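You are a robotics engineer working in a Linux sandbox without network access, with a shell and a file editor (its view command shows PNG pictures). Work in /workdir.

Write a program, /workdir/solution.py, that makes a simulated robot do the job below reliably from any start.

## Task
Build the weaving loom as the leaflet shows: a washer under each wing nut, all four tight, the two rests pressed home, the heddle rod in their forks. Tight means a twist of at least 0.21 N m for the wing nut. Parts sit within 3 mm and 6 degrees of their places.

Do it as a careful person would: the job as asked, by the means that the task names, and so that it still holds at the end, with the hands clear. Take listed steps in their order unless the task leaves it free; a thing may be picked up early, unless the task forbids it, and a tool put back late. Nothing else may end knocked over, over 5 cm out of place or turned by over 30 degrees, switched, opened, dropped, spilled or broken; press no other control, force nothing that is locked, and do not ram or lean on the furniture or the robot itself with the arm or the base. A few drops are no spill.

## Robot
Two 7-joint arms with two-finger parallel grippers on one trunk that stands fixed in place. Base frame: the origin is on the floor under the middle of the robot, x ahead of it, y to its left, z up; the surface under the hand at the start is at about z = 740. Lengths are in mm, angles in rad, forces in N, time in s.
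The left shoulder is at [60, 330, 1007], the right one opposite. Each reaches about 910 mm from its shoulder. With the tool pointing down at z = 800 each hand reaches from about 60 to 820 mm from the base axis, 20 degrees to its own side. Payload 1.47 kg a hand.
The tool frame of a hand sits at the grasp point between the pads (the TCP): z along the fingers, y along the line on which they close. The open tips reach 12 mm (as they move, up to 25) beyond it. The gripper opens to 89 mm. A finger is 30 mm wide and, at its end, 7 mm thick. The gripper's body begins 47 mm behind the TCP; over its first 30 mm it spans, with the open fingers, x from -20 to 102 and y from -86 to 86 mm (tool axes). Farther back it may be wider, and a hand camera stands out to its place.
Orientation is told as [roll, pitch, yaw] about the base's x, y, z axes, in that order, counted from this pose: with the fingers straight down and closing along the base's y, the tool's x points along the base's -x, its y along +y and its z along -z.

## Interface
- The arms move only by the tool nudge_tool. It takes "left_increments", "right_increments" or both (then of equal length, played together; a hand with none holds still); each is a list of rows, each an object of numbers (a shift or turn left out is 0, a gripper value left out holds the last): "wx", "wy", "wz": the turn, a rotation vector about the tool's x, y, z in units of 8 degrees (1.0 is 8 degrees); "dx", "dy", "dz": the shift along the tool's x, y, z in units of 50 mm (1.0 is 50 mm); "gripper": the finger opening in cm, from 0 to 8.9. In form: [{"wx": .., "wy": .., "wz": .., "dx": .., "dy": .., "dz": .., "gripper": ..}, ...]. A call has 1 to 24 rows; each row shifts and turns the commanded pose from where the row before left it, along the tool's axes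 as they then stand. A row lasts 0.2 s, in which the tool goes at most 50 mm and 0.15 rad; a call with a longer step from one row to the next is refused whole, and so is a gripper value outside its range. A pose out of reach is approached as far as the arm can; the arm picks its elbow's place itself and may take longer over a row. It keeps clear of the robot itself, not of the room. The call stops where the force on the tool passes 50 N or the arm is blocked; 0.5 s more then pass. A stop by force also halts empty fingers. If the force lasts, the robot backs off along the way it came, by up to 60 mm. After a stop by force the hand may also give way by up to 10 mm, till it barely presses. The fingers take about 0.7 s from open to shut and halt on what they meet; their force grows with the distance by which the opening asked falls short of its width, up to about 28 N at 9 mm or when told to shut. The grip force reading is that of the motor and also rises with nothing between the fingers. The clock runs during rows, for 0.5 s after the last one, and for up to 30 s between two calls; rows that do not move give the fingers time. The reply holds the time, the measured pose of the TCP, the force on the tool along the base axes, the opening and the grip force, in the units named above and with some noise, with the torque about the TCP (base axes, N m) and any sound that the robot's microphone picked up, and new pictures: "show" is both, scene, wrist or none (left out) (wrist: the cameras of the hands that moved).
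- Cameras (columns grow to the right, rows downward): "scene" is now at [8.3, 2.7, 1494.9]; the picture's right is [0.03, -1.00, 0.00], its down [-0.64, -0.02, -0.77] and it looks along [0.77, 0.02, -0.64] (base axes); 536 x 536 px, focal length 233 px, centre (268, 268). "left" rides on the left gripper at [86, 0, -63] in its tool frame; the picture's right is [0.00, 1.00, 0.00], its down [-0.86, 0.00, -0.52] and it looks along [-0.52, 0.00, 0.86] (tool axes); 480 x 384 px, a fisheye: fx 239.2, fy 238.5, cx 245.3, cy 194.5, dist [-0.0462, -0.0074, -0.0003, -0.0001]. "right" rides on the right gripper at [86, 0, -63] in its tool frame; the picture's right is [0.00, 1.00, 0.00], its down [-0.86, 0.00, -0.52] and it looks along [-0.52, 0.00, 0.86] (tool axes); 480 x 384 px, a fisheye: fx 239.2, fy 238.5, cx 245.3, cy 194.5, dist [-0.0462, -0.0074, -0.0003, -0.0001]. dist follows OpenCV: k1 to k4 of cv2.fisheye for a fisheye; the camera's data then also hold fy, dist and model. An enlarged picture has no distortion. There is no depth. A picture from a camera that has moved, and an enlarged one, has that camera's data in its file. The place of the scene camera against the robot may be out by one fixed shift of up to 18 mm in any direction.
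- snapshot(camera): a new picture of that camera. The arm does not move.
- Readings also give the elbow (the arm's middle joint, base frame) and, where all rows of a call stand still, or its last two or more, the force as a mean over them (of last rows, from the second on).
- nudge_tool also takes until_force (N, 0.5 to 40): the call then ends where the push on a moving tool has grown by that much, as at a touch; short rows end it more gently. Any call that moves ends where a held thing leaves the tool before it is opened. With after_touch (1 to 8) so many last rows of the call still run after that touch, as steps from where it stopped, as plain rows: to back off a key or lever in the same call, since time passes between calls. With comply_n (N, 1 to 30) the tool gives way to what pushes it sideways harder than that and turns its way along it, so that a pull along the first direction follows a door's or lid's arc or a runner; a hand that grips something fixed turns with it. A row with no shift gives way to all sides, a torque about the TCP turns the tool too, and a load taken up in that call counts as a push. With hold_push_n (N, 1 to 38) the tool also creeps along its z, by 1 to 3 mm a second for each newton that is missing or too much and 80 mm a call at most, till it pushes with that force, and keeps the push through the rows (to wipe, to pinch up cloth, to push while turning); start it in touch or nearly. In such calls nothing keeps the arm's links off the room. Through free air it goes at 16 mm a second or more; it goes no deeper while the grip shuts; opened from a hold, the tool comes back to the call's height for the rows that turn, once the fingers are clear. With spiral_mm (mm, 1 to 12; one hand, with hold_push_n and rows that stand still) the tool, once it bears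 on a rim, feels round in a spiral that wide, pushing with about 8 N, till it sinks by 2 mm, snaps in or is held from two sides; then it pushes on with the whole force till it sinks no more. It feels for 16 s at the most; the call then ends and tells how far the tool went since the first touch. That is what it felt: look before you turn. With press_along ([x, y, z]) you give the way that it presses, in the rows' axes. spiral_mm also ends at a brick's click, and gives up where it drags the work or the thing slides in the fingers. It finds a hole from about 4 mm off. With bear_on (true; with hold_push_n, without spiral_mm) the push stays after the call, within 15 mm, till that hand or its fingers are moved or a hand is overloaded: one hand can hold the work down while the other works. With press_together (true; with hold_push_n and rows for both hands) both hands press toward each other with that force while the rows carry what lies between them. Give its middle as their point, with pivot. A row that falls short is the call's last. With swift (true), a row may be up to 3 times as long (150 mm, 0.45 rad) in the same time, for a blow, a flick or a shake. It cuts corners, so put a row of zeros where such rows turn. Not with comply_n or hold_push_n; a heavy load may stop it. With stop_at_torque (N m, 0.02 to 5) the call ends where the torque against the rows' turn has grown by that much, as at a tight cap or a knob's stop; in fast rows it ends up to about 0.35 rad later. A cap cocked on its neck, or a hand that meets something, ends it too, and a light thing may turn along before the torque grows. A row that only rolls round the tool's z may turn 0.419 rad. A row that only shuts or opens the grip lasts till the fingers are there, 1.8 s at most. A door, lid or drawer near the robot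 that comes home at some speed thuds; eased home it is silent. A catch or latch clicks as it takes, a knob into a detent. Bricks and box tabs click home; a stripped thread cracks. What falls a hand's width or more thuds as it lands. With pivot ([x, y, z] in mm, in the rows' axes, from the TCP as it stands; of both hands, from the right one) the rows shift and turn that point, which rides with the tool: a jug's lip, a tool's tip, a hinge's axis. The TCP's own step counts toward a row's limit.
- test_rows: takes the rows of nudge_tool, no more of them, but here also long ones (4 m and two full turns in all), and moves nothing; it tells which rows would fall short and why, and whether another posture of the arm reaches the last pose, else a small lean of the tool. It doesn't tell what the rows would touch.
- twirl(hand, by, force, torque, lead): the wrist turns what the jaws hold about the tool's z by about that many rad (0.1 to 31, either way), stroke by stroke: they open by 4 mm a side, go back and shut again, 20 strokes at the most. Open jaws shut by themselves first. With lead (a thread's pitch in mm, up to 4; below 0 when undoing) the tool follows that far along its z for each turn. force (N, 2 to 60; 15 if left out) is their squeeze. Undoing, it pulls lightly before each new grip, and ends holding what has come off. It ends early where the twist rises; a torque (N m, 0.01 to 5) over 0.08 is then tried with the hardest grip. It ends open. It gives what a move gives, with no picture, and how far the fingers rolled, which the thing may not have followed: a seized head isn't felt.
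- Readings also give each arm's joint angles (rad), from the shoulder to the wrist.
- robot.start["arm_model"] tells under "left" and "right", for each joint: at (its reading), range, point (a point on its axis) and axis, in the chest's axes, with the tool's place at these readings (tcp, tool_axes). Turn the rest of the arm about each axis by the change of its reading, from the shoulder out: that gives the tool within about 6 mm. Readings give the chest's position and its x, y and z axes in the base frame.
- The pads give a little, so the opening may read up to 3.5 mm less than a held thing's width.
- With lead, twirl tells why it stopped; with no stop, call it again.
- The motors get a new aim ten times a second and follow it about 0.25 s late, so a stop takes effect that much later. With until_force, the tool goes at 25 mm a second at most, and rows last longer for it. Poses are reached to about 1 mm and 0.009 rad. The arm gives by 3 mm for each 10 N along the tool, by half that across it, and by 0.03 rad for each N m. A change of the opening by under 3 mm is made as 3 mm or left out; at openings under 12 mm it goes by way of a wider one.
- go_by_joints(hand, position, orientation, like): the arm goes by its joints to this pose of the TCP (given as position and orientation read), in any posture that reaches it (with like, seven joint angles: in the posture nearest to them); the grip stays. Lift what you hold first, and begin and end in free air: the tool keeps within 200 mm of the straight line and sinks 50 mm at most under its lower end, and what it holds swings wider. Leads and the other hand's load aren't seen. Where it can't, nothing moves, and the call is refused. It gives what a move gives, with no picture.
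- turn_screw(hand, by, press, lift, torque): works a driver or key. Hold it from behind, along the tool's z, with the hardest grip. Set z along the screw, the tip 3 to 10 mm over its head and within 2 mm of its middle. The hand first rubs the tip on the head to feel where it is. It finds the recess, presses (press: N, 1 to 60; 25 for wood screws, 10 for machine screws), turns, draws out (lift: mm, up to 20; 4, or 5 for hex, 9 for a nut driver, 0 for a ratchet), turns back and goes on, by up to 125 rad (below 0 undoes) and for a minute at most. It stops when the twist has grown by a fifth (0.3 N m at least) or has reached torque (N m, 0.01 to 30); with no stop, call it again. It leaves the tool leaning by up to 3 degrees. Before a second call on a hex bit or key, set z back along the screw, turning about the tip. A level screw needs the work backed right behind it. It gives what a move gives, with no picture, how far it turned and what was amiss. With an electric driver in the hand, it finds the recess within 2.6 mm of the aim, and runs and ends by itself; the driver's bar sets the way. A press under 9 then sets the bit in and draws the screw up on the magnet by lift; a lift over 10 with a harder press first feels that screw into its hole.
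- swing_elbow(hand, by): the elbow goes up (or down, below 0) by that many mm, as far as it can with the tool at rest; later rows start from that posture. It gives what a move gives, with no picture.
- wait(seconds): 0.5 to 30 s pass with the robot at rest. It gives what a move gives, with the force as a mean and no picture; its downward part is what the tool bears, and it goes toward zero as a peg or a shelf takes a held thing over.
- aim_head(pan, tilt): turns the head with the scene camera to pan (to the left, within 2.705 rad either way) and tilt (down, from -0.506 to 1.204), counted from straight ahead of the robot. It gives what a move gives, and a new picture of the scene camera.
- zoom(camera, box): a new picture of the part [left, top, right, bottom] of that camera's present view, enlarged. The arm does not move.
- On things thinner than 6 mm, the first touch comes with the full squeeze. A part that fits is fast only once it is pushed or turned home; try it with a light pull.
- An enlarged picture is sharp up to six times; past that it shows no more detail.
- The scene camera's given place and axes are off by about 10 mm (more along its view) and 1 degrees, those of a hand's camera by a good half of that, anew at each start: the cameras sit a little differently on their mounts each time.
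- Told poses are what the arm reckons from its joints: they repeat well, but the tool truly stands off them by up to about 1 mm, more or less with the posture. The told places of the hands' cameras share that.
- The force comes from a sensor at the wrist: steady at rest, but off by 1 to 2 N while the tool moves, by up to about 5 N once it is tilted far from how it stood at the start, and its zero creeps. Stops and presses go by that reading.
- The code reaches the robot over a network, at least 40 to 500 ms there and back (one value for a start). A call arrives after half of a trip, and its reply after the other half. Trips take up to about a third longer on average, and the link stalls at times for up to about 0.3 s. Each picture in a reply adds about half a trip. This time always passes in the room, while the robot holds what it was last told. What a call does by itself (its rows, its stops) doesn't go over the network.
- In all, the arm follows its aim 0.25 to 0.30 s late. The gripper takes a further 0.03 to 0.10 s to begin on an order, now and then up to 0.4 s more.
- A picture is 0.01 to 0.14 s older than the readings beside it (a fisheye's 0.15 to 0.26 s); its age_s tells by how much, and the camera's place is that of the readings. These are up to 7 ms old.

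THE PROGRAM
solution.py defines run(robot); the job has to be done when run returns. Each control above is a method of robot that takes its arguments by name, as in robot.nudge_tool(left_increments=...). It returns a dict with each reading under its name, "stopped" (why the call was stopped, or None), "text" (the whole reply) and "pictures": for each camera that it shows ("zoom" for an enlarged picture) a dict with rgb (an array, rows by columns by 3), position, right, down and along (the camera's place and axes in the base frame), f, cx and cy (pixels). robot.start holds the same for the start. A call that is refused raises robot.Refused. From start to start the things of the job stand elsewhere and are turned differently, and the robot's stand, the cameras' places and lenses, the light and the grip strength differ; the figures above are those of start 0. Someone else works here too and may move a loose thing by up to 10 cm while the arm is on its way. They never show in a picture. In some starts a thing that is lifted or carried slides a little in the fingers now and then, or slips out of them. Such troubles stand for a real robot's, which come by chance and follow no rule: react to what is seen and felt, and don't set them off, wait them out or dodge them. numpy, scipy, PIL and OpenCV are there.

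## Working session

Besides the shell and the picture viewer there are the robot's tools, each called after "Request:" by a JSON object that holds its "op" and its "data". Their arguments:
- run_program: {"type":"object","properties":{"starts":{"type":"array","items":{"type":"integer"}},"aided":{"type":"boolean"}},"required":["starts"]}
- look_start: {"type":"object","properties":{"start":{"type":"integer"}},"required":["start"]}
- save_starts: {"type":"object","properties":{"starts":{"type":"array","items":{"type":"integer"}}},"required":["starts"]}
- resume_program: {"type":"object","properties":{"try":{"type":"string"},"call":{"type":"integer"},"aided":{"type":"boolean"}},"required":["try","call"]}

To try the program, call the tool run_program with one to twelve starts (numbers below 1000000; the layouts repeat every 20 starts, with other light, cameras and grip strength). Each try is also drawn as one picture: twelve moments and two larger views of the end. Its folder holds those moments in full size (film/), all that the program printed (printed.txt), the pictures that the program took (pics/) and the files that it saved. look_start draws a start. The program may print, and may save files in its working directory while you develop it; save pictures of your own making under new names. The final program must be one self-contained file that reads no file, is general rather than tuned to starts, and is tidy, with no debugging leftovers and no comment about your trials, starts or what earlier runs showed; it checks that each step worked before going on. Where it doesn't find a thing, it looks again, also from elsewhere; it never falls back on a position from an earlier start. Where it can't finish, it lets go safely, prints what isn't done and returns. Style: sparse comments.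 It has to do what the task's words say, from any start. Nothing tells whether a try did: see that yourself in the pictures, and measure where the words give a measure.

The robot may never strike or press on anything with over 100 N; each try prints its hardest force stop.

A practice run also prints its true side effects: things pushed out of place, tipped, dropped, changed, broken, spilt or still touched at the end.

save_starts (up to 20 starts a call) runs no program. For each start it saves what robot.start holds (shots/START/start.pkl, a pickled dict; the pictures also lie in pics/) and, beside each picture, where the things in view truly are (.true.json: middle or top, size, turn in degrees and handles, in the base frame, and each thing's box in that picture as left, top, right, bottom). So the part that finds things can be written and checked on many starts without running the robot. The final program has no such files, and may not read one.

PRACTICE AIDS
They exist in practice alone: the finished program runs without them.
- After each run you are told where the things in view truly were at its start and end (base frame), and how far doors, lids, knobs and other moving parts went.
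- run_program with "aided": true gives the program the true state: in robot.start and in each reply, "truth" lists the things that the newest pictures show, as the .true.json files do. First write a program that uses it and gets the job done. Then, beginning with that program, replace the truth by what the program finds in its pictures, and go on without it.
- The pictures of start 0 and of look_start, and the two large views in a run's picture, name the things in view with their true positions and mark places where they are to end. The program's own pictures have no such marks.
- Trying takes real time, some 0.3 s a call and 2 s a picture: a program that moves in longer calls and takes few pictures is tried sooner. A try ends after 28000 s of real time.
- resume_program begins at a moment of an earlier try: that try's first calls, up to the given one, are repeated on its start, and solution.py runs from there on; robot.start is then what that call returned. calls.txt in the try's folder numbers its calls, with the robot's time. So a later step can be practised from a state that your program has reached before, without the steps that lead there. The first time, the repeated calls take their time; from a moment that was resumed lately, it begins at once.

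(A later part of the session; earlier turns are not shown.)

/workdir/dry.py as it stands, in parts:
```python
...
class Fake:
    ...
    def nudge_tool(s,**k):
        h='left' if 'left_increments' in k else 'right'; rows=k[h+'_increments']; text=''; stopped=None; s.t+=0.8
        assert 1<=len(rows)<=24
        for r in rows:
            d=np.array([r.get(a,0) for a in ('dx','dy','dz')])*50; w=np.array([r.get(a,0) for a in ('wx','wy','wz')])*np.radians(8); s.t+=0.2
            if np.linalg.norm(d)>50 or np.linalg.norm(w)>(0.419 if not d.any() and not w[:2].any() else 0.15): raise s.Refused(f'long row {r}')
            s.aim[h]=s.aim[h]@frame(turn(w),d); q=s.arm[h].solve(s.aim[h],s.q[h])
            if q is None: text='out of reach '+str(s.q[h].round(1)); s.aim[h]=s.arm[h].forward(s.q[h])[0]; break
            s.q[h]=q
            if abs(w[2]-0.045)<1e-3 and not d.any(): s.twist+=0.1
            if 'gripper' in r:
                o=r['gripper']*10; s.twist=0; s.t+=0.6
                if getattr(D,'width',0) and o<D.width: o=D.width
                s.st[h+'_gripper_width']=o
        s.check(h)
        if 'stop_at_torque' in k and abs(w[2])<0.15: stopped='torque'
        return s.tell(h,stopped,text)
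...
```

View /workdir/runs/024_start160/film.png

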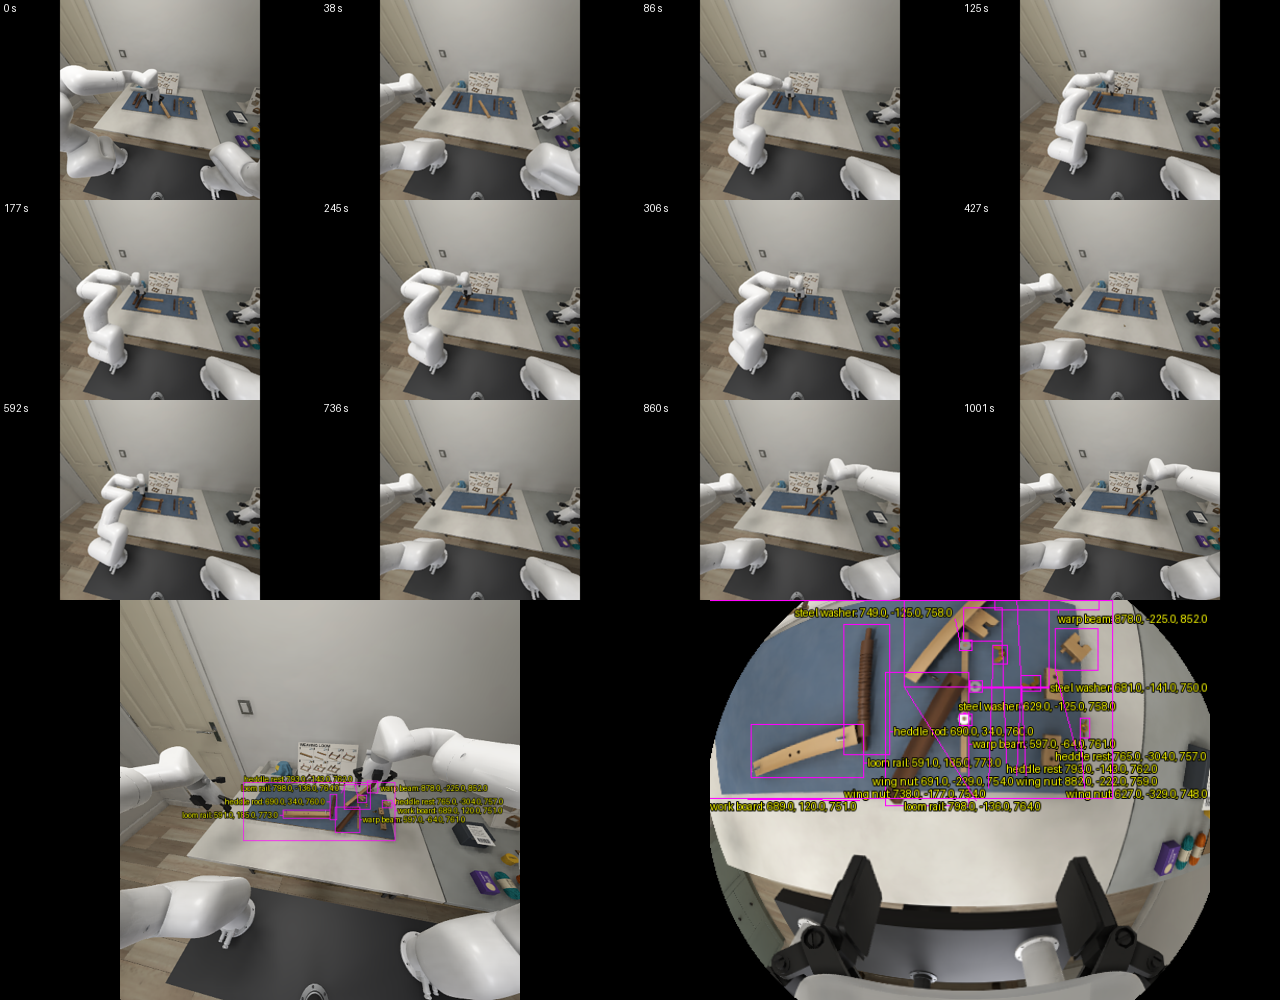

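```bash
cd /workdir; cat t_show.py; cat devview.py | head -50; python3 t_show.py 3 024_start160:113,114,115,116,117
```

```text
from devview import *
ims=[]
for a in sys.argv[2:]:
    run,ids=a.split(':'); ids=eval('['+ids+']'); show('runs/'+run,ids,'tmp/w.png',nc=len(ids),size=320)
    im=cv2.imread('tmp/w.png')[...,::-1]; ims+=[im[:,320*k:320*k+320] for k in range(len(ids))]
tile(ims,int(sys.argv[1]),'tmp/v.png')
from devfit import *
from plan import *
import sys
KINDS={k.name:k for k in (rail,beam,rod,washer,nut,rest,holders)}
def getview(d):
    d=dict(d); d['rgb']=cv2.imdecode(d['jpg'],1); return unkeep(d)
def views_of(run):
    L=load(run); return {d['id']:d for d in L if d['tag']=='view'},[d for d in L if d['tag']=='world']
def bench_of(world):
    b=Bench.__new__(Bench); b.things=[Thing(KINDS[k],T,bu) for k,T,bu in world]; b.holders=b.things[0]; return b
def show(run,ids,name='tmp/v.png',nc=3,size=420,overlay=True):
    V,W=views_of(run); ims=[]
    for i in ids:
        v=getview(V[i]); after=[w for w in W if w['id']>i]; world=after[0]['world'] if after else V[i]['world']
        b=bench_of(world)
        im=v.rgb.copy()
        if overlay:
            for t in b.things:
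                if v.inside(v.project(t.points)).any() and apply(inv(v.T),t.points)[:,2].min()>5:
                    for q,o in zip(*edge_points(v.behind([u for u in b.things if u is not t and u.gap(t.middle)[0]<200]),t.kind.shape,t.T,7)[3:6:2]):
                        cv2.circle(im,tuple(int(a) for a in q.round()),1,(255,0,0) if o else (0,255,0),-1)
        im=cv2.resize(im,(size,size*im.shape[0]//im.shape[1]),interpolation=cv2.INTER_AREA); cv2.putText(im,str(i),(4,18),0,0.6,(255,255,0),2); ims.append(im)
    tile(ims,nc,name)
if __name__=='__main__':
    show('runs/'+sys.argv[1],eval(sys.argv[2]),nc=int(sys.argv[3]) if len(sys.argv)>3 else 3,size=int(sys.argv[4]) if len(sys.argv)>4 else 420,overlay=len(sys.argv)<6)
```

View /workdir/tmp/v.png

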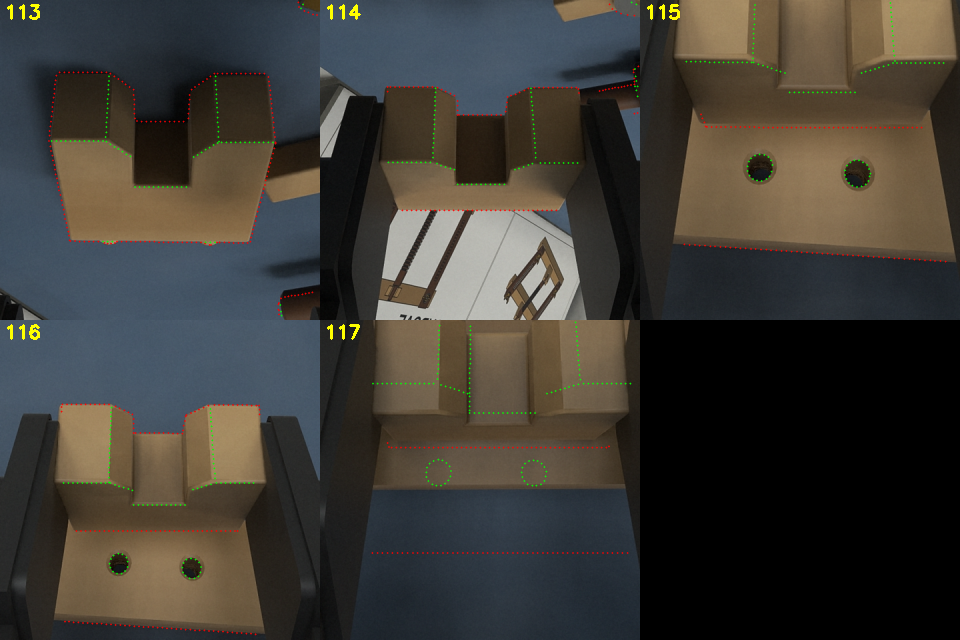

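```bash
cd /workdir; cat > t_rest.sh <<'E'
for s in "$@"; do echo "== $s"; awk '/STEP put_rest/{p=0} /STEP/{q=($0~/put_rest/)} q&&/refit/{p=1} /STEP press/{p=0} p' runs/024_start$s/dev.log | grep -v 'hand=\|the force on the tool ch' | sed -E 's/ +/ /g; s/\[ /[/g; s/ \]/]/g; s/ J7.*//; s/! nudge_tool//' | cut -c1-130 | grep -v TRUTH | head -${N:-22}; done
E
N=40 bash t_rest.sh 154 157
```

```text
== 154
 539.7 #342 refit v99 [6.4 0.4 -0.] -0.2 met 1.00
 539.7 #343 regard v100 r w 40.0 [-19.9 -0. 30.3] yaw 90.2 tilt 116.3 d [-0.1 -0.2 0.9 0.8 0. 0.] met 0.76
 543.9 #344 [664.6 4.6 814.9] aim [0.4 -0.3 -0.2] w 40.0 F [-1.3 -0.1 -1.8] M 0.03
 544.9 #345 [665.5 4.5 814.9] aim [-0.1 -0.6 -0.4] w 40.0 F [-1.2 -0.1 -2.] M 0.04
 545.9 #346 [664.7 3.9 814.6] aim [0.2 -0.2 -0.3] w 40.0 F [-1.2 0. -2.] M 0.04
 547.0 #347 [665.6 4.3 814.8] aim [-0.5 -0.2 -0.4] w 40.0 F [-1.3 0. -1.8] M 0.02
 548.1 #348 [664.5 4.5 814.7] aim [0. -0.4 -0.3] w 40.0 F [-1.1 -0.1 -1.9] M 0.03
 549.9 #349 until_force=6 [665. 4.1 809.6] aim [0. -0.3 -2.2] w 40.0 F [-2.9 -1.2 2.3] M 0.03
 549.9 #349 lower 1.39 miss [0.01 -0.17] F [-2.9 -1.2 2.3] w 40.0
 551.6 #350 until_force=15 [665.1 4.5 800.4] aim [-0.1 -0.5 -2.4] w 40.0 F [-2.2 -0.5 2.1] M 0.02
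 551.6 #350 lower 0.19 miss [0.11 0.23] F [-2.2 -0.5 2.1] w 40.0
 552.6 #351 [665.1 4.5 798.4] aim [-0.1 -0.5 -0.4] w 54.5 F [-1.1 0.1 -1.7] M 0.02
 554.6 #352 [665.2 4. 848.1] aim [-0.2 0. -0.1] w 54.5 F [-1.1 0. -1.8] M 0.02
 645.6 #407 refit v108 [-1.1 -2.7 0.] -0.1 met 1.00
 645.6 #408 regard v109 r w 40.0 [-21.1 -0.1 28.3] yaw 90.3 tilt 107.7 d [-0.2 -0.1 0.1 -0.2 0.5 0.3] met 0.78
 649.5 #409 [477.9 -0.1 812.6] aim [-0.1 1. -0.5] w 40.0 F [-1.4 0. -2.1] M 0.04
 650.6 #410 [478.1 1.2 811.5] aim [-0.4 0.6 0.] w 40.0 F [-1.3 -0.1 -2.] M 0.05
 651.6 #411 [478.2 1. 812.9] aim [-0.8 0.5 -0.8] w 40.0 F [-1.3 -0.1 -2.] M 0.06
 652.6 #412 [477.2 0.8 811.4] aim [-0.2 0.6 -0.1] w 40.0 F [-1.3 -0.1 -2.] M 0.06
 653.7 #413 [477.8 0.6 812.1] aim [-0.2 0.8 -0.2] w 40.0 F [-1.3 0. -2.] M 0.03
 655.5 #414 until_force=6 [478.2 0.9 806.5] aim [-0.6 0.8 -1.6] w 40.0 F [-2.8 -2. 2.6] M 0.02
 655.5 #414 lower 0.94 miss [0.4 0.03] F [-2.8 -2. 2.6] w 40.0
 657.2 #415 until_force=15 [477.8 1.4 797.8] aim [-0.6 0.3 -1.8] w 40.0 F [-1.9 -1.3 1.2] M 0.06
 657.2 #415 lower 0.24 miss [-0. 0.53] F [-1.9 -1.3 1.2] w 40.0
 658.2 #416 [477.8 1.6 795.7] aim [-0.6 0.1 0.3] w 54.5 F [-1.3 -0.1 -1.9] M 0.05
 660.2 #417 [478.2 0.9 846.1] aim [-1. 0.8 -0.1] w 54.5 F [-1.2 0. -1.9] M 0.04
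== 157
 645.9 #356 refit v99 [-4. -4. 0.] -3.6 met 1.00
 645.9 #357 regard v100 r w 40.1 [-13.7 -0. 30.8] yaw 89.9 tilt 121.0 d [0.3 0.1 -0.3 -0.1 -1.1 -0.4] met 0.64
 650.9 #358 [653.9 95.4 811.3] aim [-0.7 -0. -0.5] w 40.1 F [-0.1 0.1 0.] M 0.02
 652.1 #359 [653. 95.4 811.] aim [-0.5 -0. -0.7] w 40.1 F [0. -0.3 -0.1] M 0.06
 654.1 #360 until_force=6 [652.9 95.3 803.] aim [-0.2 0.1 0.2] w 40.1 F [0. 1. 0.] M 0.02
 654.1 #360 lower -1.32 miss [-0.3 -0.09] F [0. 1. 0.] w 40.1
 656.0 #361 until_force=15 [653.3 95.1 797.3] aim [-0.3 0.4 -0.8] w 40.1 F [-0.4 0.3 0.7] M -0.01
 656.0 #361 lower 0.98 miss [0.1 -0.29] F [-0.4 0.3 0.7] w 40.1
 657.2 #362 [653.1 95.1 796.] aim [-0.1 0.4 0.5] w 54.4 F [-0.4 0.1 -0.1] M 0.0
 659.5 #363 [653.4 95.6 846.9] aim [-0.4 -0.1 -0.4] w 54.4 F [0.2 0.3 -0.1] M -0.02
 739.2 #405 refit v104 [-1.4 -2.3 0.] -0.4 met 1.00
 739.2 #406 regard v105 r w 40.1 [-23.8 -0.1 30.7] yaw 90.4 tilt 107.5 d [-0.3 0.1 -0.1 0.5 2.1 0.9] met 0.81
 742.3 #407 [466. 103.8 814.7] aim [0.3 0. 0.6] w 40.1 F [0. 0.3 -0.3] M -0.02
 744.4 #408 until_force=6 [466.3 104.5 809.] aim [0.2 -0.7 -0.] w 40.1 F [0.2 0.9 1.7] M 0.05
 744.4 #408 lower 0.15 miss [0.05 0.68] F [0.2 0.9 1.7] w 40.1
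 746.2 #409 until_force=15 [466.4 103.3 800.3] aim [0.1 -0.1 0.5] w 40.1 F [0.1 0.2 0.5] M -0.01
 746.2 #409 lower -0.55 miss [0.15 -0.52] F [0.1 0.2 0.5] w 40.1
 747.4 #410 [466.4 103.3 800.3] aim [0.1 -0.1 0.5] w 54.4 F [0. 0.1 0.5] M 0.01
 749.7 #411 [466.6 103.1 850.3] aim [-0.1 0.1 0.5] w 54.4 F [0. 0.1 0.2] M 0.02
```

```bash
cd /workdir; for s in 154 157 168 161 186 151 164 153 167; do echo "== $s"; grep -h 'heard\|STEP p[ru][et].*rest\|STEP put_rod' runs/024_start$s/dev.log | sed -E 's/ +/ /g; s/! nudge_tool//; s/the force on the tool changed[^.]*//' | cut -c1-110 | tr '\n' ';' | cut -c1-900; echo; done; ./lg 024_start154 554 579 130 | grep -v hand=
```

```text
== 154
 497.6 #312 STEP put_rest 0; 554.6 #352 STEP press_rest 0; 570.7 #362  None | heard: snap q ; 579.1 #367 STEP put_rest 1; 660.2 #417 STEP press_rest 1; 676.0 #428  None | heard: snap q ; 687.3 #434 STEP put_rod;

== 157
 594.8 #327 STEP put_rest 0; 659.5 #363 STEP press_rest 0; 684.7 #376  None | heard: snap q ; 696.1 #382 STEP put_rest 1; 749.7 #411 STEP press_rest 1; 770.8 #423  None | heard: snap q ; 780.0 #428 STEP put_rod;

== 168
 708.6 #384 STEP put_rest 0; 813.3 #434 STEP press_rest 0; 837.1 #445  None | heard: snap q ; 846.9 #450 STEP put_rest 1; 890.5 #486 STEP put_rest 1; 965.6 #531 STEP put_rest 1;

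== 161
 748.4 #455 STEP put_rest 0; 815.6 #494 STEP press_rest 0; 841.2 #508  None | heard: snap q ; 850.4 #513 STEP put_rest 1; 906.8 #544 STEP press_rest 1; 924.0 #555  None | heard: snap q ; 981.2 #600 STEP put_rest 1;

== 186
 724.6 #494 STEP put_rest 0; 790.9 #533 STEP press_rest 0; 817.7 #547  None | heard: snap q ; 864.5 #588 STEP put_rest 0;

== 151
 795.9 #563 STEP put_rest 0; 862.6 #605 STEP press_rest 0; 876.2 #615  None | heard: snap q ; 888.2 #621 STEP put_rest 1; 932.0 #646 STEP press_rest 1; 955.1 #660  None | heard: snap q ; 963.9 #665 STEP put_rod;

== 164
 515.3 #316 STEP put_rest 0; 584.0 #356 STEP press_rest 0; 606.6 #367  None | heard: snap q ; 615.7 #372 STEP put_rest 1; 766.5 #472 STEP put_rest 1; 828.2 #499 STEP press_rest 1; 846.0 #510  None | heard: snap q ; 852.0 #514 STEP put_rod;

== 153
 537.2 #328 STEP put_rest 0; 611.3 #379 STEP put_rest 0; 692.6 #421 STEP press_rest 0; 717.2 #435  None | heard: snap q ; 725.9 #440 STEP put_rest 1; 813.1 #491 STEP press_rest 1; 826.5 #498  None | heard: snap q ; 877.1 #542 STEP put_rest 1; 918.5 #578 STEP put_rest 1; 959.1 #614 STEP put_rest 1; 999.4 #650 STEP put_rest 1;

== 167
 785.2 #485 STEP put_rest 0; 846.6 #514 STEP press_rest 0; 868.8 #528  None | heard: snap q ; 877.8 #533 STEP put_rest 1; 930.9 #564 STEP press_rest 1; 947.3 #575  None | heard: snap q ;

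 554.6 #352 [665.2 4. 848.1] aim [-0.2 0. -0.1] w 54.5 F [-1.1 0. -1.8] M 0.02 J7 0.372
 554.6 #352 TRUTH rail [682.0, 3.0, 773.0] y-91.0 t0; beam [591.0, 119.0, 781.0] y1.0 t0; beam [588.0, -116.0, 781.0] y1.0 t0; rod
 554.6 #352 STEP press_rest 0
 555.5 #353 [664.8 5.1 863.3] aim [0.2 -1.1 -0.] w 54.5 F [-1.2 -0.1 -2.1] M 0.03 J7 0.36
 562.6 #358 [683.5 3.9 877.6] aim [-0.1 0.1 -0.4] w 24.5 F [-0.6 0.2 -0.4] M 0.0 J7 0.497
 563.7 #359 [683.5 4.1 852.] aim [-0.1 -0.1 0.2] w 24.5 F [-0.1 0. -0.2] M 0.01 J7 0.497
 566.2 #360 until_force=3.5 [683.6 4.2 833.6] aim [0. 0. 0.] w 24.5 F [-0.5 0. 0.5] M 0.01 J7 0.497
 566.2 #360 lower 1.37 miss [0.24 0.21] F [-0.5 0. 0.5] w 24.5
 568.4 #361 hold_push_n=10 [684.3 4.2 833.5] aim [-0.7 0. 0.1] w 24.5 F [-2.4 -1.4 10.5] M 0.03 J7 0.497
 570.7 #362 ! nudge_tool None | heard: snap q 
 570.7 #362 hold_push_n=20 [685.1 4.4 832.1] aim [-0.8 -0.2 1.4] w 24.8 F [-4.6 -2.5 19.4] M 0.0 J7 0.497
 573.5 #363 hold_push_n=30 [685.1 5.4 832.5] aim [0. -1. -0.4] w 22.5 F [-9.5 -4.6 30.] M 0.01 J7 0.501
 575.8 #364 hold_push_n=38 [685.2 5.6 832.4] aim [-0.1 -0.2 0.1] w 22.8 F [-12.9 -5.7 37.6] M 0.0 J7 0.501
 577.1 #365 ! nudge_tool stopped in row 3 (right hand): the held thing left the tool; the commanded pose is now the measured one |
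 577.1 #365 [685.5 5. 832.6] aim [0. 0. 0.] w 25.2 F [-1.6 -1. 2.8] M 0.01 J7 0.501
```

```bash
cd /workdir; ./lg 024_start186 415 665 200 | grep -v 'hand=' | cut -c1-190
```

```text
 415.9 #291 inspect v93 r <wing nut [404.3 25. 740.] yaw -148.3 tilt 0.0> d [-1. 0.4 0.8 -0. 0. 3.6] met 0.43
 415.9 #291 TRUTH rail [678.0, 100.0, 773.0] y-89.0 t0; beam [587.0, -18.0, 781.0] y-180.0 t0; beam [585.0, 218.0, 781.0] y-179.0 t0; rod [629.0, -117.0, 760.0] y-90.0 t11; nut [403.0, 25.0,
 415.9 #291 STEP start_nut 1
 415.9 #291 first_carry -> (<[404. 25. 749.] right c0.8 w2+14 p0/r-0->p-0 [679. -18. 796.]> True) 0.0s
 424.7 #297 inspect v94 r <wing nut [403.6 26.1 740.] yaw 31.5 tilt 0.0> d [0. -1.3 0. -0. -0. 313.9] met 0.58
 424.7 #297 clasp <[404. 26. 749.] right c0.2 w2+14 p-0/r0->p0 [679. -18. 796.]>
 434.4 #303 lower -0.16 miss [0.91 0.04] F [-0.3 0.2 0.] w 16.5
 435.6 #304 grip 0 2.8
 437.8 #306 regard v95 r w 2.8 [-1.5 0.1 33.9] yaw 0.3 tilt 179.8 d [-0.6 -0.1 0.3 -0.1 -0.3 -0.2] met 0.73
 447.7 #313 refit v96 [-0.1 -0.1 0.] 0.2 met 0.79
 447.7 #314 regard v98 r w 2.8 [-2.3 -0. 34.8] yaw 0.2 tilt 179.4 d [-0.8 0.1 -0.9 -0. 1.1 0.1] met 0.83
 447.7 #314 gauge v97 washer 1 met 0.91 [-0.4 0.5 0.4]
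 447.7 #314 PRINT a wing nut has slid in the fingers
 447.7 #314 put_back right
 459.5 #319 lower -0.81 miss [0.2 0.6] F [-0.8 -0.4 2.7] w 2.8
 462.8 #321 survey
 483.0 #348 refit v99 [1.4 -0.8 0.] -0.1 met 0.85
 506.6 #360 refit v117 [-1.5 1.4 0.] 0.2 met 0.92
 506.6 #360 gauge v117 beam 0 met 0.97 [0.3 0.5 -0.3]
 506.6 #360 gauge v117 washer 1 met 1.00 [-0.3 0.6 0.2]
 506.6 #360 audit [] built 5 [[-0.3, 0.2], [-0.2, 0.2]]
 506.6 #360 stock board [640.68 69.4 749. 0. 0. -0.37] [-0.27 3.39 -4.95 0.74 -0.39 0.36] [3.9 2.73 13.43 0.09 -0.06 0.66]
 506.6 #360 STEP start_nut 1
 506.6 #360 study <wing nut [744.9 -215.8 766.] yaw 75.9 tilt 118.8>
 528.2 #367 v121 met 0.73 <wing nut [749.7 -215.3 758.] yaw 100.6 tilt 116.3>
 528.2 #367 study <wing nut [485. -270.1 757.5] yaw -16.7 tilt 110.9>
 536.1 #372 v123 met 0.74 <wing nut [485.1 -269.4 757.9] yaw -13.8 tilt 115.9>
 536.1 #372 study <wing nut [403.3 24.6 740.8] yaw 30.4 tilt 6.4>
 545.6 #377 v125 met 0.45 <wing nut [402.7 25.7 740.] yaw 31.7 tilt 0.0>
 545.6 #377 first_carry -> (<[403. 26. 749.] right c0.7 w2+14 p0/r0->p0 [679. -17. 797.]> True) 0.1s
 554.1 #381 inspect v127 r <wing nut [402.3 26.8 740.] yaw 31.6 tilt 0.0> d [0.3 1.2 0. 0. -0. -0.1] met 0.59
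 554.1 #381 clasp <[402. 27. 749.] right c0.2 w2+14 p0/r0->p-0 [679. -17. 797.]>
 561.4 #385 lower -0.06 miss [0.09 0.06] F [-0.1 0.1 0.4] w 16.5
 562.8 #386 grip 0 2.8
 565.0 #388 regard v128 r w 2.8 [-0.1 0.2 33.9] yaw -0.3 tilt 179.4 d [-0.1 -0.2 0.3 -0.2 -0.5 0.6] met 0.80
 574.9 #395 refit v129 [-0.2 -0.9 0.] -0.0 met 0.79
 574.9 #396 regard v131 r w 2.8 [1.2 0.2 34.4] yaw 0.1 tilt 179.0 d [1.3 -0. -0.5 0.6 -0.4 -0.8] met 0.82
 574.9 #396 gauge v130 washer 1 met 0.89 [-0.5 0.6 0.6]
 582.4 #401 lower 6.57 miss [-0.26 0.43] F [-0.4 0.5 0.7] w 2.8
 587.6 #403 lower 3.37 miss [0.34 0.23] F [-0.6 0. 0.5] w 2.8
 592.8 #405 lower 3.37 miss [-0.26 0.43] F [0.4 -0.3 1.3] w 2.8
 604.4 #413 refit v132 [0. 0. 0.] 0.0 met 0.13
 604.4 #413 PRINT the frame is not where it was
 604.4 #413 put_back right
 615.0 #418 lower 5.20 miss [0.4 -0.8] F [-0.1 0.4 0.6] w 2.8
 618.4 #420 survey
 637.7 #447 refit v134 [2. -12.7 0.] 0.1 met 0.64
 662.8 #459 refit v152 [-0.4 0.1 0.] 0.4 met 0.68
 662.8 #459 gauge v152 beam 0 met 0.99 [0.2 -0.8 -0.]
 662.8 #459 gauge v152 washer 1 met 0.64 [0.2 -0.1 0.3]
 662.8 #459 audit [] built 5 [[1.3, 13.4], [-4.1, 13.4]]
 662.8 #459 stock board [640.68 69.4 749. 0. 0. -0.37] [-0.27 3.39 -4.95 0.74 -0.39 0.36] [3.9 2.73 13.43 0.09 -0.06 0.66]
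 662.8 #459 STEP slide_rail
```

```bash
cd /workdir; for s in 154 157 168 161 151 164 153 167 158 159 160; do echo "== $s"; awk '/gauge.*washer/{g=1} /STEP/{q=($0~/start_nut|screw_on/); g=($0~/screw_on/)} q&&g' runs/024_start$s/dev.log | grep -v 'hand=\|TRUTH\|CURVE' | sed -E 's/ +/ /g; s/\[ /[/g; s/ \]/]/g; s/! nudge_tool//; s/hold_push_n/P/; s/stop_at_torque/T/; s/ aim \[[^]]*\]//; s/^ ?([0-9]+)\.[0-9] #[0-9]+/\1/' | awk '/TIGHTEN/{exit} 1' | awk '/P=4/{match($0,/[0-9.]+\] w/); z=substr($0,RSTART,RLENGTH-3); printf "%s/%s/%s ", z, $(NF-2), $NF; next} /torque/{printf "STOP "; next} {printf "\n%s ", substr($0,1,90)}' | grep -v 'gauge.*washer\|^$' | cut -c1-420; done
```

```text
== 154
349 lower -0.75 miss [-0.07 -0.16] F [-0.2 -0.2 -0.4] w 2.8 826./0.05/1.206 825.4/0.05/1.213 824.8/0.05/1.22 823.4/0.05/1.218 823.6/0.06/1.225 823.7/0.06/1.237 823.1/0.05/1.236 822.1/0.04/1.234 821.9/0.06/1.232 821.2/0.04/1.237 820.9/0.04/1.239 STOP 821./-0.01/-1.527 
== 157
431 lower -0.36 miss [-0.31 -0.3] F [-0.6 0.7 0.6] w 2.7 825.5/0.0/1.241 825.3/0.03/1.237 824.6/0.03/1.234 824.1/0.02/1.239 823.7/0.02/1.239 823.5/0.03/1.236 823.3/0.03/1.237 822.1/0.03/1.239 821.8/0.02/1.243 821./0.03/1.237 820.8/0.05/1.239 STOP 821.1/-0.02/0.764 
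== 168
565 lower -0.66 miss [-0.02 0.13] F [-0.1 0. 0.6] w 3.0 826.5/0.02/-1.197 826.2/0.02/-1.187 825.6/0.02/-1.185 824.8/0.02/-1.18 824.4/0.02/-1.18 824.7/0.01/-1.183 823.2/0.01/-1.178 823.5/0.02/-1.173 822.1/0.02/-1.178 822.4/0.02/-1.173 821.9/0.03/-1.176 STOP 821.5/-0.11/-0.873 
== 161
497 audit [] built 5 [[-0.2, -0.6], [0.6, -0.6]] 
497 stock board [638.03 171.68 749. 0. -0. 0.4] [4.41 6.72 3.77 0.89 0.3 0.51] [-5.37 0.79 
497 <rail [674.4 202.3 748.8] yaw -90.0 tilt 0.0> True 
497 <rail [490.6 201.6 748.8] yaw 90.3 tilt 0.0> True 
497 <beam [582.2 320. 768.8] yaw 0.2 tilt 0.0> True 
497 <beam [582.8 84. 768.8] yaw -179.8 tilt 0.0> True 
497 <heddle rod [627.9 -15.4 761.9] yaw 0.2 tilt 1.4> False 
497 <wing nut [493.2 -165.1 760.8] yaw 16.3 tilt 115.5> False 
497 <wing nut [587.4 -202. 757.9] yaw -42.3 tilt 116.0> False 
497 <wing nut [537.3 -169.7 761.1] yaw -8.0 tilt 113.3> False 
497 <wing nut [573.7 -113. 756.2] yaw 133.6 tilt 98.4> False 
497 <rest [729.1 -282.7 755.] yaw 70.5 tilt 90.5> False 
497 <rest [721.3 -147.7 757.] yaw -160.2 tilt 88.0> False 
636  stopped in row 5 (left hand): the force on the tool changed by as much as was asked;  
636 lower 2.12 miss [-0.58 -0.79] F [0.4 1. -1.4] w 2.7 826.1/0.03/-1.344 825./0.04/-1.342 STOP 824.9/0.0/1.154 824.8/0.04/-1.97 823.8/0.03/-1.969 STOP 823.8/0.0/-0.251 824./0.02/-2.786 823.1/0.05/-2.786 STOP 822.4/-0.01/-1.459 
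== 151
481 audit [] built 5 [[0.7, -1.3], [-0.3, -1.3]] 
481 stock board [689.97 69.44 749. 0. 0. 0.01] [0.39 -0.28 -1.68 1.16 -0.76 -0.21] [4.62 4 
481 <rail [715. 199.3 749.7] yaw -89.7 tilt 0.0> True 
481 <rail [531.2 196.9 749.7] yaw -89.9 tilt 0.0> True 
481 <beam [622.6 316.1 769.7] yaw -179.2 tilt 0.0> True 
481 <beam [623.5 80.1 769.7] yaw -179.3 tilt 0.0> True 
481 <heddle rod [678.2 -118. 760.7] yaw -0.2 tilt 0.6> False 
481 <wing nut [640.8 -292.8 758.1] yaw -176.6 tilt 113.9> False 
481 <wing nut [438.1 41.9 747.1] yaw 143.0 tilt 98.1> False 
481 <wing nut [770.4 -276.2 756.2] yaw -7.9 tilt 85.8> False 
481 <wing nut [746.1 -321.2 757.9] yaw -49.8 tilt 115.1> False 
481 <rest [634.6 -257.2 759.1] yaw 71.8 tilt 93.2> False 
481 <rest [558.9 -302.2 762.2] yaw 71.1 tilt 0.0> False 
596 lower 0.76 miss [0.76 0.7] F [-0.3 -1.1 1.9] w 2.7 825.5/0.03/1.206 824.7/0.03/1.215 823.8/0.03/1.222 823.6/0.03/1.227 823.2/0.02/1.229 822.6/0.02/1.234 
643 PRINT the wings of a nut are not between the fingers 
646 survey 
662 refit v157 [0.2 0.3 0.] 0.1 met 0.95 
678 refit v175 [-0.3 0.2 0.] 0.1 met 0.95 
678 gauge v175 beam 0 met 0.99 [0. -0.4 -0.] 
678 gauge v175 wing nut 3 met 0.83 [0. -0. 2.7] 
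678 audit [] built 6 [[1.4, -1.0], [-0.5, -1.0]] 
678 stock board [689.97 69.44 749. 0. 0. 0.01] [0.39 -0.28 -1.68 1.16 -0.76 -0.21] [4.62 4 
678 <rail [715.3 199.4 749.5] yaw -89.6 tilt 0.0> True 
678 <rail [531.7 197.2 749.5] yaw -90.1 tilt 0.0> True 
678 <beam [623.2 316.3 769.5] yaw -179.3 tilt 0.0> True 
678 <beam [623.8 80.3 769.5] yaw -179.3 tilt 0.0> True 
678 <wing nut [531.5 79.2 789.7] yaw -31.0 tilt 0.0> True 
678 <heddle rod [679.7 -118. 760.4] yaw 0.1 tilt 0.7> False 
678 <wing nut [641.5 -292.9 757.9] yaw -177.6 tilt 110.0> False 
678 <wing nut [769.7 -275.6 760.6] yaw -4.5 tilt 96.8> False 
678 <wing nut [438. 41.4 747.2] yaw 144.4 tilt 98.5> False 
678 <rest [634.8 -257.1 760.6] yaw 72.1 tilt 90.1> False 
678 <rest [559.5 -302.6 761.8] yaw 71.3 tilt 0.0> False 
678 STEP screw_on 3 
693 refit v179 [0.3 0.2 0.] 0.0 met 0.86 
693 gauge v179 wing nut 3 met 0.66 [-0.2 -0.4 2.3] 
700 lower 0.45 miss [-0.36 0.23] F [0.2 0. 0.1] w 42.2 
701 grip 0 2.7 824.8/0.05/-2.602 822.5/0.05/-2.583 822.2/0.05/-2.566 820.7/0.07/-2.56 820.8/0.05/-2.552 STOP 820.5/-0.06/-2.527 
== 164
393  stopped in row 6 (left hand): the force on the tool changed by as much as was asked;  
393 lower 1.62 miss [-0.21 -0.42] F [0. 0. -1.7] w 2.8 826./0.03/-1.19 824.6/0.02/-1.182 824.4/0.03/-1.176 823.8/0.02/-1.182 823.1/0.03/-1.178 822.8/0.02/-1.169 822.4/0.03/-1.173 821.9/0.03/-1.173 821.5/0.02/-1.169 821./0.02/-1.171 820.6/0.03/-1.173 STOP 820.2/-0.07/-0.866 
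== 153
382 lower -0.05 miss [-0.06 -0.47] F [-1.7 -0.5 1.4] w 2.8 825.9/0.05/-1.332 825.8/0.05/-1.325 825.3/0.05/-1.33 824.7/0.04/-1.328 823.9/0.03/-1.321 823.7/0.03/-1.319 822.9/0.04/-1.321 822.5/0.02/-1.312 821.5/0.03/-1.314 821.7/0.03/-1.318 STOP 821.6/-0.02/1.583 
== 167
493 audit [] built 5 [[0.0, 0.4], [-0.2, 0.4]] 
493 stock board [639.07 170.86 749. -0. 0. 0.09] [-5.36 -3.14 6.17 -0.27 0.19 -0.54] [-2.8 
493 <rail [675.3 202.1 749.8] yaw -90.4 tilt 0.0> True 
493 <rail [491.3 203.9 749.8] yaw 89.5 tilt 0.0> True 
493 <beam [584.2 321. 769.8] yaw 179.5 tilt 0.0> True 
493 <beam [582.4 85. 769.8] yaw 179.5 tilt 0.0> True 
493 <heddle rod [630. -16.1 755.4] yaw -0.0 tilt 1.5> False 
493 <wing nut [747.9 -107.2 760.1] yaw 146.2 tilt 96.7> False 
493 <wing nut [669.9 -272.1 755.4] yaw 85.9 tilt 87.8> False 
493 <wing nut [405.7 -72.6 740.8] yaw 5.8 tilt 6.5> False 
493 <rest [606. -278.3 756.7] yaw -12.6 tilt 86.8> False 
493 <rest [623.2 -246. 775.3] yaw 70.1 tilt 99.6> False 
583 audit [] built 5 [[-0.3, 0.9], [0.1, 0.9]] 
583 stock board [639.07 170.86 749. -0. 0. 0.09] [-5.36 -3.14 6.17 -0.27 0.19 -0.54] [-2.8 
583 <rail [675.4 201.8 749.9] yaw -90.4 tilt 0.0> True 
583 <rail [491.3 203.9 749.9] yaw 89.7 tilt 0.0> True 
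583 <beam [584. 320.8 769.9] yaw 179.3 tilt 0.0> True 
583 <beam [582.7 84.8 769.9] yaw 179.3 tilt 0.0> True 
583 <heddle rod [626.8 -16.1 761.9] yaw -0.4 tilt 1.3> False 
583 <wing nut [734.8 -187.6 760.2] yaw 51.8 tilt 119.1> False 
583 <wing nut [747.9 -106.4 757.1] yaw 152.6 tilt 106.4> False 
583 <wing nut [670.1 -274.3 752.9] yaw 85.2 tilt 92.2> False 
583 <wing nut [426.5 -7.2 740.9] yaw 2.6 tilt 6.9> False 
583 <rest [614.5 -237.4 764.5] yaw 156.5 tilt 80.5> False 
583 <rest [614.7 -237.4 764.5] yaw 156.3 tilt 80.9> False 
667 lower 0.43 miss [0.3 0.19] F [-0.4 -0.1 2.1] w 2.9 825.3/-0.01/1.218 824.5/-0.01/1.216 823.9/-0.01/1.223 823.6/-0.01/1.234 823.3/-0.01/1.237 822.6/-0.01/1.241 822.2/-0.01/1.244 821.9/-0.01/1.248 821.1/-0.01/1.239 820.4/-0.01/1.253 STOP 820.1/-0.09/0.374 
== 158
594  stopped in row 5 (left hand): the force on the tool changed by as much as was asked;  
594 lower 3.48 miss [0.63 -0.31] F [0.5 0.2 0.4] w 2.8 
598 lower 0.38 miss [-0.07 0.39] F [1. -0.2 -0.3] w 2.8 826.7/0.04/-1.239 
607 PRINT the wings of a nut are not between the fingers 
611 survey 
629 refit v111 [-0.2 -0.8 0.] 0.1 met 0.83 
655 refit v129 [0.2 0.8 0.] -0.0 met 0.94 
655 gauge v129 beam 0 met 1.00 [-0.4 0.1 -0.3] 
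655 gauge v129 wing nut 1 met 0.91 [0. 0.2 4.8] 
655 audit [] built 6 [[-0.7, -1.1], [0.5, -1.1]] 
655 stock board [689.63 121.13 749. -0. -0. 0.18] [2.37 0.77 15.42 0.07 0.31 -0.03] [-0.48 
655 <rail [727.6 238.4 749.6] yaw 90.0 tilt 0.0> True 
655 <rail [543.5 237.3 749.6] yaw 90.3 tilt 0.0> True 
655 <beam [635.2 355.8 769.6] yaw -179.6 tilt 0.0> True 
655 <beam [635.9 119.8 769.6] yaw -179.6 tilt 0.0> True 
655 <wing nut [727.6 120.4 792.2] yaw -93.8 tilt 0.0> True 
655 <heddle rod [679.2 -66.2 762.] yaw 0.0 tilt 1.5> False 
655 <wing nut [743.2 -177.2 758.6] yaw -29.2 tilt 116.0> False 
655 <wing nut [540.5 -220. 756.1] yaw 156.5 tilt 96.9> False 
655 <wing nut [584. -186.3 758.7] yaw -2.8 tilt 111.1> False 
655 <rest [625.8 -217.7 757.] yaw 155.8 tilt 89.6> False 
655 <rest [786.5 -217.1 757.] yaw 154.5 tilt 89.4> False 
655 STEP screw_on 1 
675 refit v133 [0.8 0.6 0.] -0.1 met 0.81 
675 gauge v133 wing nut 1 met 0.53 [-0.8 -0.3 5.] 
684 lower 0.37 miss [-0.32 0.39] F [0.5 0.2 0.2] w 41.6 
685 grip 0 2.8 827./0.02/-1.257 824.9/0.02/-1.244 824.8/0.04/-1.239 824.3/0.03/-1.243 824./0.04/-1.232 823.5/0.03/-1.236 822.6/0.04/-1.229 821.7/0.03/-1.234 821.5/0.04/-1.23 821.2/0.04/-1.234 STOP 821./-0.09/-0.953 
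== 159
359 lower -0.65 miss [-0.06 0.25] F [0.4 0. -0.5] w 2.9 826.5/0.02/1.253 STOP 825.9/-0.01/-1.056 826./0.02/1.902 825.2/0.03/1.904 824.7/0.03/1.908 823.5/0.02/1.92 823.2/0.02/1.92 822.6/0.03/1.923 822.1/0.02/1.927 821.7/0.03/1.923 821.7/0.03/1.927 821./0.04/1.936 STOP 820.9/-0.08/0.969 
== 160
457 lower 0.71 miss [0.1 0.05] F [1. 0. 0.6] w 2.9 825.5/0.03/-1.206 824.8/0.03/-1.197 STOP 824.5/0.0/-0.176 826.1/0.0/-2.599 823.4/0.01/-2.564 823.2/0.02/-2.555 822.5/0.01/-2.562 822.3/0.02/-2.552 821.7/0.02/-2.553 821.1/0.03/-2.559 820.6/0.03/-2.553 STOP 820.4/-0.05/-0.387 
```

```bash
cd /workdir; f() { ./lg 024_start$1 $2 $3 230 | grep -v 'hand=\|TRUTH' | sed -E 's/! nudge_tool//; s/hold_push_n/P/; s/stop_at_torque/T/; s/ aim \[[^]]*\]//; s/the commanded pose.*//' | cut -c1-${4:-120}; echo; }; f 164 501 515; f 153 479 537; f 154 464 497; f 167 768 785
```

```text
 501.6 #309 TIGHTEN mode 8
 503.2 #310 P=20 [676.4 318.8 821.] w 2.8 F [-9.7 -0.5 20.9] M -0.04 J7 2.009
 509.7 #311  stopped in row 16 (left hand): the torque grew by the amount asked; 
 509.7 #311 P=20 T=0.3 [679.3 319.3 820.7] w 2.8 F [-0.6 -0.3 2.1] M 0.01 J7 1.503
 509.7 #311 after [679.3 319.3 820.7] w 2.8 F [-0.6 -0.3 2.1] M 0.01 J7 1.503
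 511.0 #312 still [679.3 319.3 820.7] w 2.8 F [-0.5 -0.4 2.5] M 0.0 J7 1.503

 479.1 #303 TIGHTEN mode 9
 480.6 #304 P=20 [496. 318.2 822.5] w 2.8 F [-8.5 -1.3 21.4] M -0.01 J7 1.583
 486.2 #305 P=20 T=0.3 [495.9 319.7 821.9] w 2.8 F [-8.3 1.5 19.8] M 0.0 J7 0.653
 489.3 #306 P=20 T=0.3 [496.6 320.7 821.7] w 2.8 F [-9. 3.7 21.6] M 0.04 J7 0.206
 489.3 #306 after [496.6 320.7 821.7] w 2.8 F [-9. 3.7 21.6] M 0.04 J7 0.206
 490.6 #307 still [497. 320.6 821.7] w 2.8 F [-8.1 3.5 21.] M -0.02 J7 0.204
 500.4 #310 P=4 T=0.07 [495.5 317.7 821.2] w 2.8 F [0.9 -2.1 2.6] M 0.05 J7 -2.777
 506.4 #312  stopped in row 3 (left hand): the torque grew by the amount asked; 
 506.4 #312 P=4 T=0.07 [492.7 319.3 821.2] w 2.8 F [-1.4 -0.9 1.1] M 0.0 J7 0.155
 508.8 #313 TIGHTEN mode 9
 510.2 #314 P=20 [494.9 318.4 822.1] w 2.8 F [-9.7 0.1 20.4] M -0.04 J7 0.155
 515.7 #315 P=20 T=0.3 [495.7 317.2 822.] w 2.8 F [-8.8 -1.7 20.1] M 0.05 J7 -0.766
 518.8 #316 P=20 T=0.3 [495.6 316.8 821.8] w 2.8 F [-8.9 -1.9 20.4] M 0.15 J7 -1.218
 518.8 #316 after [495.6 316.8 821.8] w 2.8 F [-8.9 -1.9 20.4] M 0.15 J7 -1.218
 520.1 #317 still [495.9 316.9 821.8] w 2.8 F [-8.2 -1.7 20.2] M 0.1 J7 -1.223
 522.3 #320  stopped in row 2 (left hand): the torque grew by the amount asked; 
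 522.3 #320 P=4 T=0.07 [495.4 317.1 821.9] w 2.8 F [-1.8 -0.5 0.8] M -0.07 J7 -1.283
 526.6 #321 TIGHTEN mode 9
 528.1 #322 P=20 [495. 318.5 822.3] w 2.8 F [-11.4 -0.2 21.4] M -0.05 J7 1.826
 531.8 #323  stopped in row 7 (left hand): the torque grew by the amount asked; 
 531.8 #323 P=20 T=0.3 [496.2 318.6 822.1] w 2.8 F [-3.1 -1.3 2.4] M -0.06 J7 1.613
 531.8 #323 after [496.2 318.6 822.1] w 2.8 F [-3.1 -1.3 2.4] M -0.06 J7 1.613
 533.1 #324 still [496.8 318.5 822.3] w 2.8 F [-2.2 -1.1 0.4] M -0.03 J7 1.609

 464.9 #297 TIGHTEN mode 10
 466.3 #298 P=20 [678. -114.2 821.2] w 2.8 F [-7.8 -3.5 19.8] M 0.08 J7 -1.538
 471.8 #299 P=20 T=0.3 [678.1 -113.9 820.9] w 2.8 F [-8.2 -2.6 19.5] M 0.09 J7 -0.679
 474.8 #300 P=20 T=0.3 [678.3 -113. 820.8] w 2.8 F [-8.2 -1.6 19.2] M 0.07 J7 -0.251
 474.8 #300 after [678.3 -113. 820.8] w 2.8 F [-8.2 -1.6 19.2] M 0.07 J7 -0.251
 476.0 #301 still [678.6 -113. 820.8] w 2.8 F [-7.1 -1.3 18.9] M 0.07 J7 -0.251
 480.5 #304  stopped in row 11 (right hand): the torque grew by the amount asked; 
 480.5 #304 P=4 T=0.07 [677.4 -113. 820.7] w 2.8 F [0. 0.9 -0.1] M -0.1 J7 0.988
 484.7 #305 TIGHTEN mode 10
 486.3 #306 P=20 [677.7 -113.1 822.] w 2.8 F [-7. -2.7 18.4] M 0.06 J7 -1.906
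 492.2 #307  stopped in row 15 (right hand): the torque grew by the amount asked; 
 492.2 #307 P=20 T=0.3 [679.6 -111.8 822.1] w 2.8 F [-0.4 0. 0.5] M 0.06 J7 -1.426
 492.2 #307 after [679.6 -111.8 822.1] w 2.8 F [-0.4 0. 0.5] M 0.06 J7 -1.426
 493.4 #308 still [679.6 -111.8 822.1] w 2.8 F [-0.8 0. 0.3] M 0.1 J7 -1.426

 768.7 #477 TIGHTEN mode 11
 770.2 #478 P=20 [489.8 85.7 820.9] w 2.9 F [-5.1 -7. 19.6] M -0.01 J7 -2.498
 775.8 #479 P=20 T=0.3 [490.8 87.2 820.5] w 2.9 F [-4.7 -3.7 19.] M -0.01 J7 -1.648
 778.9 #480 P=20 T=0.3 [491.1 87.6 820.3] w 2.9 F [-3.2 -3. 19.7] M -0.01 J7 -1.22
 778.9 #480 after [491.1 87.6 820.3] w 2.9 F [-3.2 -3. 19.7] M -0.01 J7 -1.22
 780.2 #481 still [491.2 87.7 820.3] w 2.9 F [-3. -2.8 19.8] M -0.01 J7 -1.22
```

```bash
cd /workdir; for s in 168 157 158 159 160 161 186 151 164 153 154 167; do echo -n "$s: "; awk '/STEP lay_beam/{exit} / audit /{$1="";$2="";$3="";$4="";$5="";$6=""; printf "%s", $0}' runs/024_start$s/dev.log | sed 's/  */ /g'; echo -n " | rail yaws: "; grep -A3 'TIGHTEN\|CURVE' runs/024_start$s/dev.log | grep TRUTH | grep -o 'rail [^y]*y[-0-9.]*\|nut [^y]*y[-0-9.]*' | sed -E 's/ \[.*, ([0-9]+)\.0\] y/\1:/; s/rail773:/r/; s/\.0//' | tr '\n' ' ' | cut -c1-150; echo; done; for s in 154 157 168 161 186 151 164 153 167; do grep -A1 'heard' runs/024_start$s/dev.log | grep -o 'hold_push_n=[0-9]*' | tr '\n' ' ' | sed 's/hold_push_n=//g'; echo -n '; '; done
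```

```text
168:  [[-1.4, -0.1], [-0.6, -0.1]] [[-0.1, 1.0], [0.4, 1.0]] | rail yaws: r-90 nut795:109 r90 r-92 nut795:79 r89 r-91 nut795:80 r89 

157:  [[0.8, -0.6], [1.1, -0.6]] | rail yaws: r90 nut795:-172 r90 r86 nut795:120 r86 r86 nut795:120 r86 

158:  [[1.3, 0.2], [-0.1, 0.2]] [[-0.0, -1.4], [-0.5, -1.4]] | rail yaws: r90 nut795:103 r-90 r77 nut795:29 r-103 r77 nut795:29 r-103 

159:  [[-0.1, -0.3], [1.1, -0.3]] | rail yaws: r-91 nut795:154 r89 r-97 nut795:81 r83 r-102 nut795:76 r78 r-110 nut795:33 r70 

160:  [[-1.5, 0.3], [-0.6, 0.3]] [[1.4, 0.4], [0.4, 0.4]] [[0.3, -0.1], [1.0, -0.1]] | rail yaws: r-90 nut796:-23 r-90 r-91 nut796:-100 r-92 r-92 nut795:127 r-92 r-93 nut795:87 r-93 r-93 nut795:87 r-93 

161:  [[2.1, 0.5], [0.1, 0.5]] [[0.6, -0.2], [0.8, -0.2]] | rail yaws: r-90 nut798:-86 r90 r-91 nut797:-163 r88 r-91 nut798:-163 r88 

186:  [[0.8, 1.9], [-0.8, 1.9]] [[-0.6, -0.5], [-1.2, -0.5]] | rail yaws: 
151:  [[0.3, -1.0], [0.9, -1.0]] | rail yaws: r91 nut795:-9 r91 r92 nut795:-56 r92 r92 nut795:-56 r91 

164:  [[0.9, -0.1], [-0.4, -0.1]] | rail yaws: r89 nut795:124 r-91 

153:  [[-0.6, -0.5], [-0.7, -0.5]] | rail yaws: r90 nut796:90 r89 r89 nut795:-173 r89 r88 nut795:104 r88 

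154:  [[-0.7, -1.6], [-0.2, -1.6]] | rail yaws: r-92 nut796:-63 r-92 r-91 nut795:140 r-91 

167:  [[0.6, -1.6], [2.4, -1.6]] [[-1.3, 0.9], [-1.3, 0.9]] | rail yaws: r-92 nut796:27 r-92 

20 10 ; 10 20 ; 20 ; 20 10 ; 20 ; 10 20 ; 20 20 ; 20 20 ; 20 10 ; 
```

```bash
cd /workdir; grep -h 'gauge.* rest' runs/024_start*/dev.log | awk '{print $4,$8,$9,$10,$11,$12}' | tr '\n' ';' | cut -c1-900; for s in 161 153 167 186; do grep 'gauge.* rest.*None' runs/024_start$s/dev.log | head -1 | cut -c1-60; done
```

```text
v190 0.61 [ 1. -1.1 -1.3];v195 0.61 [-0.5 -1.1 -0.9] ;v127 0.63 [ 0.5 0.5 -0.7];v136 0.22 None   ;v155 0.00 None   ;v101 0.59 [-1.7 0.9 -1. ];v110 0.56 [-1.5 2. -1. ];v101 0.60 [-1. -1.9 -1.3] ;v106 0.60 [-1.9 -1.2 -0.9] ;v140 0.46 [ 0.8 -0.5 -2.;v145 0.20 None   ;v164 0.00 None   ;v100 0.63 [ 0.6 0.3 -0.9];v137 0.53 [-1.4 1.4 -1.3] ;v167 0.57 [ 0.6 -0.4 -1.4];v174 0.09 None   ;v131 0.63 [ 0.7 -0.6 -0.5];v172 0.14 None   ;v191 0.00 None   ;
 936.1 #561 gauge v145 rest 1 met 0.20 None
 833.2 #502 gauge v136 rest 1 met 0.22 None
 956.4 #580 gauge v174 rest 1 met 0.09 None
 826.3 #552 gauge v172 rest 0 met 0.14 None
```

```bash
cd /workdir; python3 t_show.py 4 024_start161:145 024_start153:136 024_start167:174 024_start186:172 024_start154:101,106 024_start153:155 024_start161:164
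```

```text
(no output)
```

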